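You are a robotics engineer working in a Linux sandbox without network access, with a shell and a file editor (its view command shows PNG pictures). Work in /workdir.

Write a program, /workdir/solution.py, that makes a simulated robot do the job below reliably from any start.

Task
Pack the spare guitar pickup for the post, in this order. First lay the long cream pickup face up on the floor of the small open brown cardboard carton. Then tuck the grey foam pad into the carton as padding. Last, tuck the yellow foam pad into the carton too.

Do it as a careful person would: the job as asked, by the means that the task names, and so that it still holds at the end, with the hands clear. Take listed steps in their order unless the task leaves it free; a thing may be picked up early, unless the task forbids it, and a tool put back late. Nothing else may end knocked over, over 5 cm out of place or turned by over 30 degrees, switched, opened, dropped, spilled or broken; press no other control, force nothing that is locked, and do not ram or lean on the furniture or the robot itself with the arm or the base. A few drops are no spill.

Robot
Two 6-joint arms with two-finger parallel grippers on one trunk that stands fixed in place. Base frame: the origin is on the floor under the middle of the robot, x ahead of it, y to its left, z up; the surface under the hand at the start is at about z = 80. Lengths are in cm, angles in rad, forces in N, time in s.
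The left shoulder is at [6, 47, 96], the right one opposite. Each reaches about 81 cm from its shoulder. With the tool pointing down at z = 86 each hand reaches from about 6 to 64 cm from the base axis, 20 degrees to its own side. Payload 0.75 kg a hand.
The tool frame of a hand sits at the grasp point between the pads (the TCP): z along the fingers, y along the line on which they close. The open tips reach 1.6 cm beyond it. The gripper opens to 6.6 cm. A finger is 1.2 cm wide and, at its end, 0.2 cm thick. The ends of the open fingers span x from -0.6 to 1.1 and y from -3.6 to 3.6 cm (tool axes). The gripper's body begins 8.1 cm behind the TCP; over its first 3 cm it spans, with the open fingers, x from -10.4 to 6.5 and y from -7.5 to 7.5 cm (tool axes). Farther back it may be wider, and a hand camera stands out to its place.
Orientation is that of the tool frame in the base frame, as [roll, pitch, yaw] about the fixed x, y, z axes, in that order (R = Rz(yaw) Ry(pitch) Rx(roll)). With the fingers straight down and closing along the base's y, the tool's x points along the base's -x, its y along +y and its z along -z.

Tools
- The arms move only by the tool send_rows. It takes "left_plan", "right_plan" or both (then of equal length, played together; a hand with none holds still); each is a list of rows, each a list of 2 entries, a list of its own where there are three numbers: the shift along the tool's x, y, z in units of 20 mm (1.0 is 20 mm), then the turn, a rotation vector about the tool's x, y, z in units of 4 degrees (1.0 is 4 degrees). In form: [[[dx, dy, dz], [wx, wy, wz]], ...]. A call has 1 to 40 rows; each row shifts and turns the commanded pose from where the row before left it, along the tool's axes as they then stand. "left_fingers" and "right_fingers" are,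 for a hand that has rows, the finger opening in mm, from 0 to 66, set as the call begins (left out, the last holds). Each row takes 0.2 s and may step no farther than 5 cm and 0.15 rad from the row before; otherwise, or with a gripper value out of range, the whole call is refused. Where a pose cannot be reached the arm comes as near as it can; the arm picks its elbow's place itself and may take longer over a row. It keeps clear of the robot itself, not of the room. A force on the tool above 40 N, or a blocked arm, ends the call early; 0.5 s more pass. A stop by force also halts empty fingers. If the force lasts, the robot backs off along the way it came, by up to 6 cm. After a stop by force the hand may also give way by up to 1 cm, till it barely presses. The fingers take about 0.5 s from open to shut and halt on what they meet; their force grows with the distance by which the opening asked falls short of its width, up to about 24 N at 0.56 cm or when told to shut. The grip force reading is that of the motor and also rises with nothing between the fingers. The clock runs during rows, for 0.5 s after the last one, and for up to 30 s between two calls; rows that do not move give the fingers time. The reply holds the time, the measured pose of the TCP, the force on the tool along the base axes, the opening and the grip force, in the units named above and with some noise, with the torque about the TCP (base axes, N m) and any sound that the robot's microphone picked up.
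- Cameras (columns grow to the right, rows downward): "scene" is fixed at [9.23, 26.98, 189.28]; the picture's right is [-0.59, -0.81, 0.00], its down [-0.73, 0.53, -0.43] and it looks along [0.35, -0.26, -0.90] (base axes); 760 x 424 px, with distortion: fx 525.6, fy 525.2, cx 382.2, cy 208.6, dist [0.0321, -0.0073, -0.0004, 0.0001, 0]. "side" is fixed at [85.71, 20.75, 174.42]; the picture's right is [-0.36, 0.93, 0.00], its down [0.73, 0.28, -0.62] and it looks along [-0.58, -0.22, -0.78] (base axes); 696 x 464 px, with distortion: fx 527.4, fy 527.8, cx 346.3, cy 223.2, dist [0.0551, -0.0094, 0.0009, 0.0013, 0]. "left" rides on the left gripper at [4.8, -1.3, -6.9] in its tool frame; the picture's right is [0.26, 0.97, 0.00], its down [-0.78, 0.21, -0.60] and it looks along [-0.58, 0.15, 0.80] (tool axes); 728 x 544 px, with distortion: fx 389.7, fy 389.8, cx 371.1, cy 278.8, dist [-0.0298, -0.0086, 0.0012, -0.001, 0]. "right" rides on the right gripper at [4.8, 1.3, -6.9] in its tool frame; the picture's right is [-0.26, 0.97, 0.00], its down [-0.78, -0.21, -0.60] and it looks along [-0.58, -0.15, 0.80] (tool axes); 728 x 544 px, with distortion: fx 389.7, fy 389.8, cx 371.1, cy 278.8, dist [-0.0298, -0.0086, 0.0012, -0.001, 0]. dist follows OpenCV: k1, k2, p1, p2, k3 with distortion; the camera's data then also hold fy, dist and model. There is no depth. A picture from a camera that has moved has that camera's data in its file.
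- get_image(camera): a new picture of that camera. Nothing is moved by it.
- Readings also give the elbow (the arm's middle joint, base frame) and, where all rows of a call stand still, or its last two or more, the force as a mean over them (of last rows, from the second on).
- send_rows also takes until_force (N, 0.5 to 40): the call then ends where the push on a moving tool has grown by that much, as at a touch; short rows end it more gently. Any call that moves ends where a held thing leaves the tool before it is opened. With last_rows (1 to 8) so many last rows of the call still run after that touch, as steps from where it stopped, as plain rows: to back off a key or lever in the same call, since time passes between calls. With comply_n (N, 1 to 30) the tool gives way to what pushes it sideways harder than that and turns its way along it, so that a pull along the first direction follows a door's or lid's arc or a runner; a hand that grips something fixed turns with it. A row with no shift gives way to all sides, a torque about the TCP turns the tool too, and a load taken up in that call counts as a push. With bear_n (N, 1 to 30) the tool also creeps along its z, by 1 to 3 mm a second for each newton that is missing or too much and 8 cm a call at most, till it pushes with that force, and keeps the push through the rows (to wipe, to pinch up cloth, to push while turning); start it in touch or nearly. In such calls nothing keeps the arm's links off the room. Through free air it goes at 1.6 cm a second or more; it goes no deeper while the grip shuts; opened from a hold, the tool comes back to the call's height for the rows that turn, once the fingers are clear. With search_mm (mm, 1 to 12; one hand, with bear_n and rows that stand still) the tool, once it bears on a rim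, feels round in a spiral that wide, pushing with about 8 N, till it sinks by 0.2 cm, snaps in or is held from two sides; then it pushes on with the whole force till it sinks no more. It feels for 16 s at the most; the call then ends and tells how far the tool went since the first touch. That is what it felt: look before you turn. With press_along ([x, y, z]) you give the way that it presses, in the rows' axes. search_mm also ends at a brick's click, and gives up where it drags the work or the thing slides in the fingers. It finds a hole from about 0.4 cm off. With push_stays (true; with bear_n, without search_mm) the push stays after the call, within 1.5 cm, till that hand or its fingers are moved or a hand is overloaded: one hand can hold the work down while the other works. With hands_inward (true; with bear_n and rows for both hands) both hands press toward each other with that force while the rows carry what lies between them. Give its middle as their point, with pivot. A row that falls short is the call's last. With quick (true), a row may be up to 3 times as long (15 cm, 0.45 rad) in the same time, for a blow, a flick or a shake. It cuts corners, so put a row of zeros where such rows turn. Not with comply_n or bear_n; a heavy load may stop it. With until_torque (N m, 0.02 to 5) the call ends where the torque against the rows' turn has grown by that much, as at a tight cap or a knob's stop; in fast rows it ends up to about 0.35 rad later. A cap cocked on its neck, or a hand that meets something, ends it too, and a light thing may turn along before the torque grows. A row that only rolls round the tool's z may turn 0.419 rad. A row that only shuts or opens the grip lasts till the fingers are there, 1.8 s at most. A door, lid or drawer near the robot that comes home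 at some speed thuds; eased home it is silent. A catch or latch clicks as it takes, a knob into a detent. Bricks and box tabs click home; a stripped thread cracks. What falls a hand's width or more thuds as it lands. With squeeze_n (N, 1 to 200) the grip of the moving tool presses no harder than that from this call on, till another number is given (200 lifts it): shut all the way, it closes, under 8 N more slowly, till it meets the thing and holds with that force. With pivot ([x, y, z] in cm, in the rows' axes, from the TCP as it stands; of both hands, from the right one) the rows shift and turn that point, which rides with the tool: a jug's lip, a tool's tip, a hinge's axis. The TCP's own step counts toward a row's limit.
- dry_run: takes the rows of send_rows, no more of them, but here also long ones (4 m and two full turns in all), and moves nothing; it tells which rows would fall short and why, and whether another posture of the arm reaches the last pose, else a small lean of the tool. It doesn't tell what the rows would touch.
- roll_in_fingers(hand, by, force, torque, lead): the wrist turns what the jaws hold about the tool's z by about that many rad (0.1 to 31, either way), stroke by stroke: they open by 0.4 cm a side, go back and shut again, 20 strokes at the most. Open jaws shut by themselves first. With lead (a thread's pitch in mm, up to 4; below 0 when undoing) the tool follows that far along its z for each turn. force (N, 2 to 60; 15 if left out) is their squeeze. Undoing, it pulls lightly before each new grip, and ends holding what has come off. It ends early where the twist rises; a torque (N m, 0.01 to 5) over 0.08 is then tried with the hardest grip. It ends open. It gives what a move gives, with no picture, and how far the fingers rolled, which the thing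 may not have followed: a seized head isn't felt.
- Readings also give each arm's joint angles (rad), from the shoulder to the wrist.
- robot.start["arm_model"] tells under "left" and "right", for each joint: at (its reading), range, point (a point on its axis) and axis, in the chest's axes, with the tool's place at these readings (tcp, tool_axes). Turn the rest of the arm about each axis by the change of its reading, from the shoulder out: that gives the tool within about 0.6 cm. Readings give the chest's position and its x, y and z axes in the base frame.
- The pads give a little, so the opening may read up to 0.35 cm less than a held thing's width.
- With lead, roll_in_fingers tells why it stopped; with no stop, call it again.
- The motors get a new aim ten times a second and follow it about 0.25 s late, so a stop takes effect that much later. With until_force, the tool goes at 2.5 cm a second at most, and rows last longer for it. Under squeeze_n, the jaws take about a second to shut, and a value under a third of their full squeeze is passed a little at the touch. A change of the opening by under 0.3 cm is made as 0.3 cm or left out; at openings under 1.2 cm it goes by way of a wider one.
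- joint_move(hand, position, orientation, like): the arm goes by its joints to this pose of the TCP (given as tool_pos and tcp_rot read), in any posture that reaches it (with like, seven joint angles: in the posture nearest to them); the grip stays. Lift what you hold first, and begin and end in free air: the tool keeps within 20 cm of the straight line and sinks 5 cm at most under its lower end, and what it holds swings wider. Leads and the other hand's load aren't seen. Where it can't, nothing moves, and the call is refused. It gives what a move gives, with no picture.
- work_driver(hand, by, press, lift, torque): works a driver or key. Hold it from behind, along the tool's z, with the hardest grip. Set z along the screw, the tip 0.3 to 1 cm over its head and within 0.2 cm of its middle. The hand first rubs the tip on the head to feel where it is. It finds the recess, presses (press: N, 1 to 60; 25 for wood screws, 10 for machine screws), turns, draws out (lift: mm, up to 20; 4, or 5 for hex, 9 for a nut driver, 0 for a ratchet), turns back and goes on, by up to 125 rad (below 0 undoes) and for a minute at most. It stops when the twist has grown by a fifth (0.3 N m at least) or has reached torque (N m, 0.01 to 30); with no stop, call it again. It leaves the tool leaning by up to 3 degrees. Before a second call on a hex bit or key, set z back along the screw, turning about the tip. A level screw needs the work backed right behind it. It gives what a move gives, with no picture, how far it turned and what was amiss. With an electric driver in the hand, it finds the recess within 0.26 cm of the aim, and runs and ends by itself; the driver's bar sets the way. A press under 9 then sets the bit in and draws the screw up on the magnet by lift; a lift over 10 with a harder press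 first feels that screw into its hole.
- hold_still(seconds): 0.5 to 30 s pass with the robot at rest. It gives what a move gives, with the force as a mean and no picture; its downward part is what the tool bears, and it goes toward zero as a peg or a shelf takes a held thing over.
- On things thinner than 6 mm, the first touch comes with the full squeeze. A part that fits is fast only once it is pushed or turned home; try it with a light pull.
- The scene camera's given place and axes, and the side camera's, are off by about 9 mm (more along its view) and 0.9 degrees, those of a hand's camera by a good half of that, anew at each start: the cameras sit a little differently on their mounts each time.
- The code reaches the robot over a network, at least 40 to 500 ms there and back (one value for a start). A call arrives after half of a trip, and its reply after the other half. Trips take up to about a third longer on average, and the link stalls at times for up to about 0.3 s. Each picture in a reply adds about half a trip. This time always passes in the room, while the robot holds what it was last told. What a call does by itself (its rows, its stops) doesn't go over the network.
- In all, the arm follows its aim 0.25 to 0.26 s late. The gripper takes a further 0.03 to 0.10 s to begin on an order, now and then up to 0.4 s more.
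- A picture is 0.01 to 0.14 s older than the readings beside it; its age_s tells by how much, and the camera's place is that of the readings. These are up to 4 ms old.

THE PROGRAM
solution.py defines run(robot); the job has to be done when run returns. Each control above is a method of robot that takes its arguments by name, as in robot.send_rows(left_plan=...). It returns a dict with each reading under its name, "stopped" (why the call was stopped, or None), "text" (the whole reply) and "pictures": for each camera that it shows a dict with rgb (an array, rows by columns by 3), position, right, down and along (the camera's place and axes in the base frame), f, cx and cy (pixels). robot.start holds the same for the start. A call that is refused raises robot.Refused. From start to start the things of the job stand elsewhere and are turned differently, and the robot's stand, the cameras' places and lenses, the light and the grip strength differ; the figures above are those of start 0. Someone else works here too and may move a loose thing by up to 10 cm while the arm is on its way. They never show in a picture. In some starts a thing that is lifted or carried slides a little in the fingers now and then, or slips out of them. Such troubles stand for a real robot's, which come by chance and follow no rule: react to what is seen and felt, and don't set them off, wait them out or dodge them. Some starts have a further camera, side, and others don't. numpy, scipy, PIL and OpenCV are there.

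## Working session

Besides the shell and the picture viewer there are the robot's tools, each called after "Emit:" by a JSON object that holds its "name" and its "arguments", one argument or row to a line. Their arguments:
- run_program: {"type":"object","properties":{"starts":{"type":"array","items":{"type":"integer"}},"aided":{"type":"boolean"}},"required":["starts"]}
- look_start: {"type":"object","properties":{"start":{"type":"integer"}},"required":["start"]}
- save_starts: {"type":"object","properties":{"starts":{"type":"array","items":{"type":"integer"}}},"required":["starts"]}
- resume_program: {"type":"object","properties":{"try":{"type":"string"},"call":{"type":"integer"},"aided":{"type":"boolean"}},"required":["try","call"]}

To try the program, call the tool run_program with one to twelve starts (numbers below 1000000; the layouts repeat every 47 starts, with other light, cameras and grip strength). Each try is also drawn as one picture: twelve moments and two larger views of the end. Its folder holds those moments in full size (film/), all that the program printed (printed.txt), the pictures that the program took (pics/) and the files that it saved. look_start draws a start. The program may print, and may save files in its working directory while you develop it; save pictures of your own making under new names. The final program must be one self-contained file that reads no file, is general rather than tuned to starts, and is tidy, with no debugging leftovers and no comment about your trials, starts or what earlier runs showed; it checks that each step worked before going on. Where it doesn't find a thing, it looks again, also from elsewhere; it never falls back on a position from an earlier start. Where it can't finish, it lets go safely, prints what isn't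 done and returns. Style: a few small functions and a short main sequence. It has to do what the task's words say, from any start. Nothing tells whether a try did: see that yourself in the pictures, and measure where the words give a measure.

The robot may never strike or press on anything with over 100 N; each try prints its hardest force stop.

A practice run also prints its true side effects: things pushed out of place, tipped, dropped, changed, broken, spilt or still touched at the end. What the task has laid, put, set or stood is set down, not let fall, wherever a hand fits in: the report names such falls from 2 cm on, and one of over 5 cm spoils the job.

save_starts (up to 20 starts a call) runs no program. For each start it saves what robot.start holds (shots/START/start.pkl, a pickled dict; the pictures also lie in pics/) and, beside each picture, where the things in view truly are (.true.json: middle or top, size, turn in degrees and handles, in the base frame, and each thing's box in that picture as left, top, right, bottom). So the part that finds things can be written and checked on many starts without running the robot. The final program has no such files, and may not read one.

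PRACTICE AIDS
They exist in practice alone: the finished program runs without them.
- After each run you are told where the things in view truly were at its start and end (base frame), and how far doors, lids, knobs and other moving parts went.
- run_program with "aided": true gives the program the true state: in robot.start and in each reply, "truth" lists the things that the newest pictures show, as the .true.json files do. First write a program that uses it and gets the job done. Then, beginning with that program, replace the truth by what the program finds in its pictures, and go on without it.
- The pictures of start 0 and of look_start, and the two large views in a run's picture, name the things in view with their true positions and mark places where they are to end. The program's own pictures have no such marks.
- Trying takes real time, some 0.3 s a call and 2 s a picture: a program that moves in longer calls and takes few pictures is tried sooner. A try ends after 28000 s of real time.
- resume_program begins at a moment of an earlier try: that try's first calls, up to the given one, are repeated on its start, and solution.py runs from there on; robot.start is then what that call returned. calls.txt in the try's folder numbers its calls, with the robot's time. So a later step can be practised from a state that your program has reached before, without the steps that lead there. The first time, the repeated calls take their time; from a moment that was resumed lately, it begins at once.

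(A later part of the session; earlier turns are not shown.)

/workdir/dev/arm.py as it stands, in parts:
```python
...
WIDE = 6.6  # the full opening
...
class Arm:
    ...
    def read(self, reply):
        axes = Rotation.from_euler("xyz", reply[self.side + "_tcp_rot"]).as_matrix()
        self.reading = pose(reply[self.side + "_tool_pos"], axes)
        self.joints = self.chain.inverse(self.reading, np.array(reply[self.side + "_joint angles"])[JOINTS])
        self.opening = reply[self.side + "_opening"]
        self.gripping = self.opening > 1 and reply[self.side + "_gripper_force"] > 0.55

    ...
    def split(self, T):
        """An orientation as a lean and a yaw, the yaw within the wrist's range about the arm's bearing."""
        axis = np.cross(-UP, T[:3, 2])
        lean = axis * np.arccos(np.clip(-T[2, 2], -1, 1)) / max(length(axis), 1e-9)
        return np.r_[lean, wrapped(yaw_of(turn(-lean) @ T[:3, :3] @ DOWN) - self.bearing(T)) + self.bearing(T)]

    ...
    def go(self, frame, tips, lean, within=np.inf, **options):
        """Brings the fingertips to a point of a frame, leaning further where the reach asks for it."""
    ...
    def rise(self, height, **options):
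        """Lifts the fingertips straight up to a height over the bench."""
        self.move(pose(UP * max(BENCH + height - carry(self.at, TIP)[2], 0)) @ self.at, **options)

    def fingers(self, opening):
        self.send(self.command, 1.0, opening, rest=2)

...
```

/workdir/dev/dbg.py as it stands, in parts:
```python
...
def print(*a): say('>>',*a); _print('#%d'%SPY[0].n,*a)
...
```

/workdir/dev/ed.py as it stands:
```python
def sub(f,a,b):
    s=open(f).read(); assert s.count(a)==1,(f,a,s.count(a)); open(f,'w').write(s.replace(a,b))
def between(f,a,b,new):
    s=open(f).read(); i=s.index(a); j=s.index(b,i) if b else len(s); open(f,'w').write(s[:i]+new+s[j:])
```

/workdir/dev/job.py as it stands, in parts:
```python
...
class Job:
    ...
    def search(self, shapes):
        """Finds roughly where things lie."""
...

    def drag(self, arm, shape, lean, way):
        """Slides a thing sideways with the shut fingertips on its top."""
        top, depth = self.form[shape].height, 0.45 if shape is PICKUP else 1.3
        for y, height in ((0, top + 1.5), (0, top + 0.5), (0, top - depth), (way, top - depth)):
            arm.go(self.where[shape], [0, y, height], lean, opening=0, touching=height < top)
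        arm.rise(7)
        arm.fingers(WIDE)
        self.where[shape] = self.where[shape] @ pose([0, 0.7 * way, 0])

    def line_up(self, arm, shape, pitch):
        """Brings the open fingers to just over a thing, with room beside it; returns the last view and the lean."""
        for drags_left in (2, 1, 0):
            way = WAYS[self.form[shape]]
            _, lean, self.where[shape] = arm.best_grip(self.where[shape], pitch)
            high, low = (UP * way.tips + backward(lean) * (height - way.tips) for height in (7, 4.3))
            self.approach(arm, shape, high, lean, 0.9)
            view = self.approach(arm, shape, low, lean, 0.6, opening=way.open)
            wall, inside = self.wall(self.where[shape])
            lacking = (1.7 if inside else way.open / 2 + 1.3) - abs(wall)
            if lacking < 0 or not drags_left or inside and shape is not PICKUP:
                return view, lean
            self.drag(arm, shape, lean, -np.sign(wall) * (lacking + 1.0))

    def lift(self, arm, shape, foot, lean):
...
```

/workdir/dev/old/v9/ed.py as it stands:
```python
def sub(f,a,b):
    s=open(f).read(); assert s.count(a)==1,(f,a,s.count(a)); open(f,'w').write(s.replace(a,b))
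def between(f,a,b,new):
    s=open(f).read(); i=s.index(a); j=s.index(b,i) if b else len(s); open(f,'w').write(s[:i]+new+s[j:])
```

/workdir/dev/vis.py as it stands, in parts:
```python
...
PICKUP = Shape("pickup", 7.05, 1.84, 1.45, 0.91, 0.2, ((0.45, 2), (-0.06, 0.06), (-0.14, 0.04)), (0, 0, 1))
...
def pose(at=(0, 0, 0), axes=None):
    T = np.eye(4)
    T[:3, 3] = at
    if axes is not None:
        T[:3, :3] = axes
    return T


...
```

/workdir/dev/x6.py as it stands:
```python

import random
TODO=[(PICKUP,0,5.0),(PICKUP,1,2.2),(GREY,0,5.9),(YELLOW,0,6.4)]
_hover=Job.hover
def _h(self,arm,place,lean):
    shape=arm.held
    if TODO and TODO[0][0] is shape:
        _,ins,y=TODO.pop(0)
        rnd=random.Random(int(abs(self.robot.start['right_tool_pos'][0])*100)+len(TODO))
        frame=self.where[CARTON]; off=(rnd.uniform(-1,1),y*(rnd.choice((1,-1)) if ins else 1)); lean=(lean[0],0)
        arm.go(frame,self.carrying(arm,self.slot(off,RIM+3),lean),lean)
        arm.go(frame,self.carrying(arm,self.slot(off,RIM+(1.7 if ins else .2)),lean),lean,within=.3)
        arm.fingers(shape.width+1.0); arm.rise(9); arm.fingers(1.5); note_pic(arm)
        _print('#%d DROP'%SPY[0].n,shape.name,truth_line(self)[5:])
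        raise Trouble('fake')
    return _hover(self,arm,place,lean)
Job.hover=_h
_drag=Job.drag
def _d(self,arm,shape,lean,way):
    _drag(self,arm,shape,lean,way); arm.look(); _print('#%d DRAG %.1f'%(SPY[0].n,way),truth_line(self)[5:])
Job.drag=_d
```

```bash
cd /workdir/runs; python3 - <<'E'
import glob,re,collections
tot=collections.defaultdict(lambda:[0,0,[]])
for d in sorted(glob.glob('0*_start*')):
    try: L=open(d+'/log.txt').read().split('\n')
    except: continue
    held=None; force=None; ev=[]
    for i,l in enumerate(L):
        m=re.search(r'== (pick_up|pinch) \w+ ?(\w*)',l)
        if m: held=m[2] or 'pickup'; force=None; cur=[held,None,False]; ev.append(cur)
        m=re.search(r' o (\S+) (\S+)$',l)
        if m and held and cur[1] is None and float(m[2])>3 and float(m[1])<5.2: cur[1]=float(m[2])
        if held and ('left the tool' in l and '>>' in l or 'not in the fingers' in l): cur[2]=True; held=None
    s=''.join(('%s%s%s '%(h[0],'' if f is None else '%.0f'%f,'!' if sl else '')) for h,f,sl in ev)
    print(d,s)
E
diff ../dev/old/v9/job.py ../dev/old/v10/job.py | grep -n "shut\|fingers(" | head
```

```text
006_start13 p28 g! g! g! g! g! g! g! g! g! 
006_start19 p33 g 
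007_start11 p31 g y 
007_start13 p29 g g g g! g g g g g g 
007_start19 p33 g y y 
008_start11 p31 y 
008_start13 p29 g g y 
008_start16 p33! p33 g3 
008_start4 p33 g y y3 
009_start4 
010_start0 p p24 g y 
010_start11 p31 g y 
010_start16 p33 g 
010_start2 p33 g3 y 
010_start4 p32 g y y! y 
010_start6 p33 p33 g y y 
011_start1 p33 g g y! y 
011_start16 p33 g y3 
011_start3 p31 g g y 
011_start4 p33 g y y 
011_start5 p24 g g y 
011_start6 p26! 
012_start6 
013_start10 p12 g y 
013_start12 p16 g y 
013_start16 p! p13 g y 
013_start7 p10 p! p9 g y y 
013_start8 p p9 g g y 
013_start9 p11 g y 
014_start10 p11 
014_start12 p16 p16! p13 p! p16 
014_start4 p12 p14! 
014_start9 p10 
015_start12 p16 p16! p16 p17 
015_start13 p13 p14 p13 p14 
015_start4 p15 p12! p13 p13 
015_start7 p10! 
016_start10 p11 p11 p12 p12 
016_start4 p13 p13 
016_start7 p! p! p10 p10 p10 p p10 p10 p9! p10 
018_start14 p! p p14 p14 g y y 
018_start15 p12 g g y 
018_start17 p12 g g y 
018_start18 p13 g g y 
018_start19 p p15 g y 
018_start20 p7 g g y 
018_start21 p10 p10 g y y 
018_start22 p6 g y y 
019_start23 p13 g g y 
019_start24 p16 g y y 
019_start25 p12 g g y 
019_start26 p11 g y 
019_start27 p! p16 g y y 
019_start28 p10 g g y 
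019_start29 p8 p p8 p8 g y y 
019_start30 p11 p11 g g y 
020_start16 p13 g3 y 
020_start18 p13 g g y 
020_start27 p! p15 g y y 
020_start31 p12 g y y! y 
020_start32 p12 g g y 
020_start33 p16 g y y 
022_start2 p10 g y! y 
022_start4 p13 g y y 
023_start11 p12 p12 p12 p14 p13 p8! p5 p12 
023_start4 p13 p14 p19 p16 p11 p! p! p26 p15 p14 
023_start5 p11 p13 p24 p! p14 p13 p! p! p13 
024_start11 p11 p12 p18 p18 p17 p11 
024_start2 p10! p p10 p12 p19 p12 p14 
024_start5 p14 p13 p13 p24 p! p12 p12 p13 
024_start6 p16 p16 p18 p16 p19 p33 p! p! p17 
025_start11 p12 p24 
025_start13 p13 p22 p17 g g g22 g22 y y20! y22 y21! y23! y19 
025_start6 p16 p16 p26! p26 g g26! g g g26 y y3 y24! y26 y3 
026_start11 p12 p25 p24 p26 p12 p12 g g24 
026_start13 p13 p22 p22 p21 p14 p14 g g g22! g22 y y22! y20! y 
026_start6 p16 p! p! p28 p! p28 p17! p16 p! p16 p25 p17 p16 g g26! 
2:< Way = namedtuple("Way", "tips open shut roll entry slot")
5:> Way = namedtuple("Way", "tips open shut roll entry slot", defaults=[0.0, None, None])
125:<         arm.fingers(way.shut)
128:>         arm.fingers(WAYS[self.form[shape]].shut)
```

```bash
cd /workdir/dev; grep -n "rec grey" ../runs/026_start11/log.txt | head -12 | cut -c1-150; grep -n "rec grey" ../runs/026_start6/log.txt | sed -n '5,14p' | cut -c1-150; cat pics.py
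```

```text
204:#179 t260    fit rec grey pad [36.53  0.81 80.  ] yaw 21 tilt 0.2 e1.00 s1.00 seen1.00 col0.96
207:#181 t262    fit rec grey pad [36.47  0.91 79.96] yaw 21 tilt 0.1 e1.00 s1.00 seen1.00 col0.86
209:#183 t264    fit rec grey pad [36.49  0.92 79.98] yaw 21 tilt 0.4 e1.00 s1.00 seen1.00 col0.55
211:#185 t265    fit rec grey pad [36.47  0.96 80.06] yaw 21 tilt 0.6 e1.00 s1.00 seen1.00 col0.46
226:#198 t285    fit rec grey pad [ 42.92 -12.44  80.57] yaw 115 tilt 4.8 e0.92 s1.00 seen0.75 col0.99
230:#200 t288    fit rec grey pad [ 42.73 -12.34  79.79] yaw 114 tilt 1.0 e1.00 s1.00 seen1.00 col0.97
233:#202 t290    fit rec grey pad [ 42.64 -12.41  79.93] yaw 114 tilt 0.5 e1.00 s1.00 seen1.00 col0.86
235:#204 t292    fit rec grey pad [ 42.63 -12.4   79.92] yaw 114 tilt 0.5 e1.00 s1.00 seen1.00 col0.54
243:#213 t304    fit rec grey pad None
250:#216 t308    fit rec grey pad None
254:#218 t311    fit rec grey pad None
261:#221 t315    fit rec grey pad None
453:#334 t568    fit rec grey pad [49.32 17.05 80.15] yaw 41 tilt 1.3 e0.98 s1.00 seen0.88 col1.00
457:#336 t571    fit rec grey pad [49.1  17.18 79.69] yaw 41 tilt 2.2 e1.00 s1.00 seen1.00 col0.98
460:#338 t574    fit rec grey pad [48.89 17.28 79.82] yaw 40 tilt 1.2 e1.00 s1.00 seen1.00 col0.94
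462:#340 t576    fit rec grey pad [48.92 17.29 79.83] yaw 40 tilt 1.3 e1.00 s1.00 seen1.00 col0.69
470:#349 t589    fit rec grey pad [48.86 17.26 79.86] yaw 38 tilt 0.5 e1.00 s1.00 seen1.00 col0.97
472:#351 t591    fit rec grey pad [49.   17.38 79.85] yaw 38 tilt 0.5 e1.00 s1.00 seen1.00 col0.96
474:#353 t593    fit rec grey pad [48.97 17.36 79.9 ] yaw 38 tilt 0.4 e1.00 s1.00 seen1.00 col0.68
482:#362 t607    fit rec grey pad [48.83 17.32 79.91] yaw 41 tilt 0.6 e1.00 s1.00 seen1.00 col0.98
484:#364 t609    fit rec grey pad [48.96 17.41 79.86] yaw 41 tilt 0.8 e1.00 s1.00 seen1.00 col0.96
486:#366 t611    fit rec grey pad [48.94 17.39 80.  ] yaw 40 tilt 0.6 e1.00 s1.00 seen1.00 col0.67
import sys,glob,os,pickle,cv2,numpy as np
def picmap(run):
    calls=[l.split() for l in open(f'/workdir/runs/{run}/calls.txt')]
    ns=[int(c[0]) for c in calls if len(c)>3 and c[3].startswith('get_image')]
    fs=sorted(f for f in glob.glob(f'/workdir/runs/{run}/pics/*.png') if not os.path.basename(f).startswith('000'))
    if os.path.exists(f'/workdir/runs/{run}/log.pkl') and not os.path.exists(f'/workdir/runs/{run}/pics/001_scene.png') and int(os.path.basename(fs[0])[:3])>9:
        return dict(zip([l['n'] for l in pickle.load(open(f'/workdir/runs/{run}/log.pkl','rb'))],[f for f in fs if 'right' in f or 'left' in f]))
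    return dict(zip(ns,fs))
if __name__=='__main__':
    cols,sc=int(sys.argv[1]),float(sys.argv[2]); ims=[]
    for a in sys.argv[3:]:
        if '_' in a: run=a; m=picmap(run); continue
        im=cv2.resize(cv2.imread(m[int(a)]),(int(728*sc),int(544*sc)),interpolation=cv2.INTER_AREA); cv2.putText(im,run[4:]+' '+a,(4,16),0,.5,(0,255,0),1); ims.append(im)
    while len(ims)%cols: ims.append(ims[0]*0)
    cv2.imwrite('/tmp/m1.png',np.vstack([np.hstack(ims[i:i+cols]) for i in range(0,len(ims),cols)]))
```

```bash
cd /workdir/dev; grep -n "rec grey pad None" ../runs/026_start6/log.txt | head -3 | cut -c1-100; python3 pics.py 3 0.6 026_start11 204 213 216 026_start6 353 366 379
```

```text
503:#379 t628    fit rec grey pad None
519:#390 t650    fit rec grey pad None
```

View /tmp/m1.png

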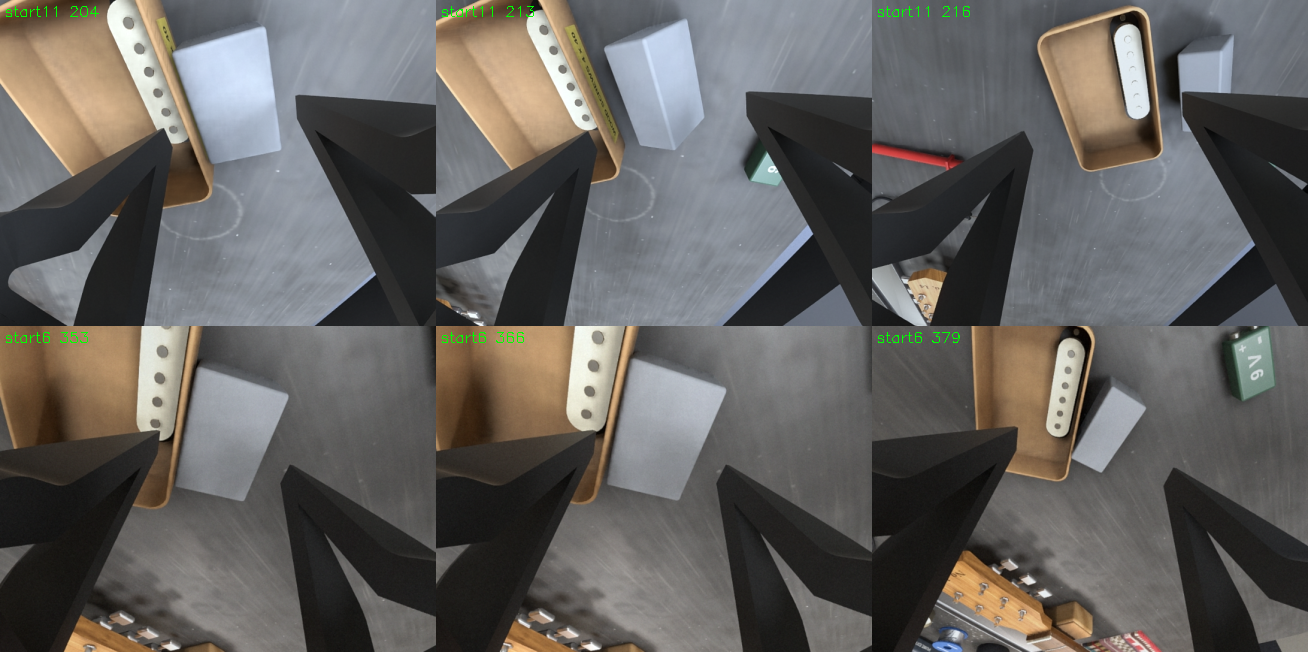

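```bash
cd /workdir/dev; python3 - <<'E'
from ed import *
sub('job.py','''    def drag(self, arm, shape, lean, way):
        """Slides a thing sideways with the shut fingertips on its top."""
        top, depth = self.form[shape].height, 0.45 if shape is PICKUP else 1.3
        for y, height in ((0, top + 1.5), (0, top + 0.5), (0, top - depth), (way, top - depth)):
            arm.go(self.where[shape], [0, y, height], lean, opening=0, touching=height < top)
        arm.rise(7)
        arm.fingers(WIDE)
        self.where[shape] = self.where[shape] @ pose([0, 0.7 * way, 0])
''','''    def drag(self, arm, lean, way):
        """Slides the pickup sideways with the shut fingertips on its top."""
        top = self.form[PICKUP].height
        for y, height in ((0, top + 1.5), (0, top + 0.5), (0, top - 0.45), (way, top - 0.45)):
            arm.go(self.where[PICKUP], [0, y, height], lean, opening=0, touching=height < top)
        arm.rise(7)
        arm.fingers(WIDE)
        self.where[PICKUP] = self.where[PICKUP] @ pose([0, 0.7 * way, 0])
''')
sub('job.py','''            if lacking < 0 or not drags_left or inside and shape is not PICKUP:
                return view, lean
            self.drag(arm, shape, lean, -np.sign(wall) * (lacking + 1.0))
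''','''            if lacking < 0 or shape is not PICKUP or not drags_left:
                return view, lean
            self.drag(arm, lean, -np.sign(wall) * (lacking + 1.0))
''')
sub('x6.py','''def _d(self,arm,shape,lean,way):
    _drag(self,arm,shape,lean,way)''','''def _d(self,arm,lean,way):
    _drag(self,arm,lean,way)''')
E
sed -n '1,30p' ../runs/026_start13/printed.txt | cut -c1-170; grep -n "rec pick\|drag\|pinch\|blocked" ../runs/026_start13/log.txt | sed -n '8,50p' | cut -c1-140
```

```text
#26 DROP pickup  carton [45.7 -1.3] 65 z81.8 | pick [-0.54  4.94] z80.7 yaw-7 top81.5 0
#26 Trying again: fake
#42 DRAG 2.6  carton [45.7 -1.3] 65 z81.8 | pick [-0.29  7.26] z80.7 yaw-7 top81.5 0
#64 DROP pickup  carton [45.8 -1.4] 65 z81.8 | pick [-0.02 -2.33] z81.3 yaw2 top82.5 97
#64 Trying again: fake
#85 DRAG 1.2  carton [45.8 -1.3] 65 z81.8 | pick [-0.11 -2.37] z81.3 yaw1 top82.5 97
#98 DRAG 1.2  carton [45.8 -1.3] 64 z81.8 | pick [-0.02 -2.46] z81.3 yaw-0 top82.5 97
#107 Trying again: a finger is blocked on its way down to the pickup
#126 DRAG 1.2  carton [45.8 -1.3] 64 z81.8 | pick [-0.02 -2.46] z81.3 yaw-0 top82.5 97
#137 DRAG 1.3  carton [46.  -1.3] 65 z81.8 | pick [ 0.02 -2.42] z81.3 yaw0 top82.5 97
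#146 Trying again: a finger is blocked on its way down to the pickup
#165 DRAG 1.3  carton [46.1 -1.1] 65 z81.8 | pick [-0.02 -2.33] z81.3 yaw0 top82.5 97
#176 DRAG 1.3  carton [46.1 -1.1] 65 z81.8 | pick [ 0.26 -1.98] z81.3 yaw-2 top82.5 97
#277 DROP grey pad  carton [46.2 -1.2] 66 z81.8 | pick [-0.66  2.22] z81.1 yaw-1 top81.9 0 | grey [0.01 6.13] z81.4 yaw-3 top82.8 
#277 Trying again: fake
#293 DRAG 2.4  carton [46.2 -1.2] 66 z81.8 | pick [-0.66  2.22] z81.1 yaw-1 top81.9 0 | grey [-0.09  6.09] z81.4 yaw-2 top82.8 
#306 DRAG 2.5  carton [46.2 -1.2] 66 z81.8 | pick [-0.66  2.22] z81.1 yaw-1 top81.9 0 | grey [0.09 5.95] z81.4 yaw-3 top82.8 
#318 Trying again: the grey pad is not in the fingers
#334 DRAG 1.9  carton [45.3 -1.4] 62 z81.8 | pick [-0.73  2.22] z81.1 yaw0 top81.9 0 | grey [-0.3   6.75] z81.4 yaw7 top82.8 
#347 DRAG 1.9  carton [45.3 -1.4] 62 z81.8 | pick [-0.73  2.22] z81.1 yaw0 top81.9 0 | grey [-0.35  6.84] z81.4 yaw10 top82.8 
#398 DROP yellow pad  carton [46. -2.] 66 z81.8 | pick [-0.62  2.13] z81.1 yaw-0 top81.9 0 | grey [-2.02 -1.12] z81.8 yaw-0 top83.2  | yell [-0.52  6.34] z81.4 yaw-8 top8
#398 Trying again: fake
#414 DRAG 2.9  carton [46. -2.] 66 z81.8 | pick [-0.62  2.13] z81.1 yaw-0 top81.9 0 | grey [-2.02 -1.12] z81.8 yaw-0 top83.2  | yell [-0.48  6.24] z81.4 yaw-5 top82.8 
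#427 DRAG 2.9  carton [46. -2.] 66 z81.8 | pick [-0.62  2.13] z81.1 yaw-0 top81.9 0 | grey [-2.02 -1.12] z81.8 yaw-0 top83.2  | yell [-0.26  6.23] z81.4 yaw-1 top82.8 
#441 Trying again: the yellow pad is not in the fingers
#457 DRAG 1.9  carton [45.4 -2.2] 62 z81.8 | pick [-0.73  2.22] z81.1 yaw0 top81.9 0 | grey [-2.03 -1.08] z81.8 yaw-1 top83.2  | yell [-0.5   7.32] z81.4 yaw6 top82.8 
#470 DRAG 2.0  carton [45.4 -2.2] 62 z81.8 | pick [-0.73  2.22] z81.1 yaw0 top81.9 0 | grey [-2.03 -1.08] z81.8 yaw-1 top83.2  | yell [-0.5   7.32] z81.4 yaw6 top82.8 
#483 Trying again: the right arm stopped: stopped in row 2 (right hand): the held thing left the tool; the commanded pose is now the measured one
end t667 right TRUTH carton [46.5 -2.5] 64 z81.8 | pick [-0.74  2.2 ] z81.1 yaw-0 top81.9 0 | grey [-1.89 -1.37] z81.8 yaw-0 top83.2  | yell [ 3.21 -0.88] z82.0 yaw2 top8
43:#35 t53    fit rec pickup [41.02  0.42 80.17] yaw 56 tilt 0.5 e1.00 s1.00 seen1.00 col0.81
44:#35 t53 == drag right pickup  
51:#44 t64    fit rec pickup [39.09  1.68 80.1 ] yaw 56 tilt 0.8 e1.00 s1.00 seen0.94 col0.77
53:#46 t66    fit rec pickup [39.03  1.53 80.16] yaw 56 tilt 0.3 e1.00 s1.00 seen1.00 col0.78
57:#50 t72    fit rec pickup [39.04  1.54 80.04] yaw 57 tilt 1.5 e1.00 s1.00 seen1.00 col0.96
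76:#67 t93    fit rec pickup on its side [47.38 -3.15 81.47] yaw 63 tilt 9.7 e0.94 s0.99 seen1.00 col0.75
80:#69 t95    fit rec pickup on its side [47.6  -2.85 80.83] yaw 64 tilt 2.2 e1.00 s0.98 seen1.00 col0.85
83:#74 t105    fit rec pickup on its side [47.47 -2.97 81.25] yaw 64 tilt 5.3 e1.00 s0.99 seen1.00 col0.80
86:#76 t107    fit rec pickup on its side [47.47 -2.8  81.07] yaw 64 tilt 6.0 e1.00 s1.00 seen1.00 col0.75
88:#78 t109    fit rec pickup on its side [47.53 -2.79 80.88] yaw 63 tilt 6.2 e0.94 s0.98 seen1.00 col0.79
89:#78 t109 == drag right pickup  
96:#87 t120    fit rec pickup on its side [47.5  -2.89 81.01] yaw 63 tilt 6.7 e0.94 s0.99 seen1.00 col0.79
98:#89 t121    fit rec pickup on its side [47.48 -2.77 81.01] yaw 63 tilt 5.8 e1.00 s1.00 seen1.00 col0.75
100:#91 t123    fit rec pickup on its side [47.54 -2.71 80.77] yaw 63 tilt 4.1 e0.94 s0.98 seen1.00 col0.80
101:#91 t123 == drag right pickup  
108:#100 t134    fit rec pickup on its side [47.6  -2.88 81.01] yaw 61 tilt 6.8 e0.94 s0.99 seen1.00 col0.76
110:#102 t135    fit rec pickup on its side [47.66 -2.72 80.86] yaw 62 tilt 4.7 e1.00 s1.00 seen1.00 col0.77
112:#104 t137    fit rec pickup on its side [47.62 -2.75 80.8 ] yaw 61 tilt 4.7 e0.94 s0.99 seen1.00 col0.84
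113:#104 t137 == pinch right 
117:#107 t141 >> Trying again: a finger is blocked on its way down to the pickup
123:#110 t146    fit rec pickup on its side [47.41 -3.15 81.58] yaw 61 tilt 8.8 e0.94 s0.99 seen1.00 col0.75
128:#115 t156    fit rec pickup on its side [47.67 -2.88 81.07] yaw 62 tilt 4.5 e0.94 s0.98 seen1.00 col0.76
131:#117 t158    fit rec pickup on its side [47.6  -2.76 81.07] yaw 61 tilt 7.0 e0.94 s0.98 seen1.00 col0.76
133:#119 t160    fit rec pickup on its side [47.57 -2.75 81.  ] yaw 61 tilt 7.3 e0.94 s0.98 seen1.00 col0.78
134:#119 t160 == drag right pickup  
141:#128 t171    fit rec pickup on its side [47.54 -2.88 81.2 ] yaw 61 tilt 8.0 e0.94 s0.98 seen1.00 col0.76
143:#130 t173    fit rec pickup on its side [47.63 -2.85 80.99] yaw 61 tilt 6.4 e0.94 s0.98 seen1.00 col0.77
144:#130 t173 == drag right pickup  
151:#139 t183    fit rec pickup on its side [47.75 -2.92 81.21] yaw 61 tilt 8.3 e0.94 s0.97 seen1.00 col0.75
153:#141 t185    fit rec pickup on its side [47.82 -2.77 81.06] yaw 62 tilt 6.8 e0.94 s0.99 seen1.00 col0.76
155:#143 t187    fit rec pickup on its side [47.84 -2.8  80.9 ] yaw 62 tilt 5.4 e0.94 s0.98 seen1.00 col0.77
156:#143 t187 == pinch right 
160:#146 t191 >> Trying again: a finger is blocked on its way down to the pickup
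166:#149 t195    fit rec pickup on its side [47.73 -2.94 81.43] yaw 61 tilt 9.3 e0.94 s0.99 seen1.00 col0.75
171:#154 t205    fit rec pickup on its side [47.77 -2.93 81.3 ] yaw 62 tilt 5.3 e0.94 s0.98 seen1.00 col0.75
174:#156 t207    fit rec pickup on its side [47.76 -2.77 81.17] yaw 61 tilt 7.3 e0.94 s0.99 seen1.00 col0.75
176:#158 t209    fit rec pickup on its side [47.78 -2.66 81.02] yaw 61 tilt 7.5 e0.94 s0.98 seen1.00 col0.77
177:#158 t209 == drag right pickup  
184:#167 t219    fit rec pickup on its side [47.7  -2.54 81.27] yaw 61 tilt 8.6 e0.94 s0.98 seen1.00 col0.75
186:#169 t222    fit rec pickup on its side [47.85 -2.6  80.94] yaw 61 tilt 7.5 e0.94 s0.96 seen1.00 col0.82
187:#169 t222 == drag right pickup  
194:#178 t233    fit rec pickup on its side [47.53 -2.19 81.13] yaw 59 tilt 6.9 e0.94 s0.98 seen1.00 col0.77
196:#180 t235    fit rec pickup on its side [47.63 -2.15 80.92] yaw 60 tilt 6.4 e0.94 s0.98 seen1.00 col0.78
```

```bash
cd /workdir/dev; mkdir -p old/v12; cp vis.py find.py kin.py arm.py job.py old/v12/; sh mk.sh dbg.py
```

```text
1143 ../solution.py
```

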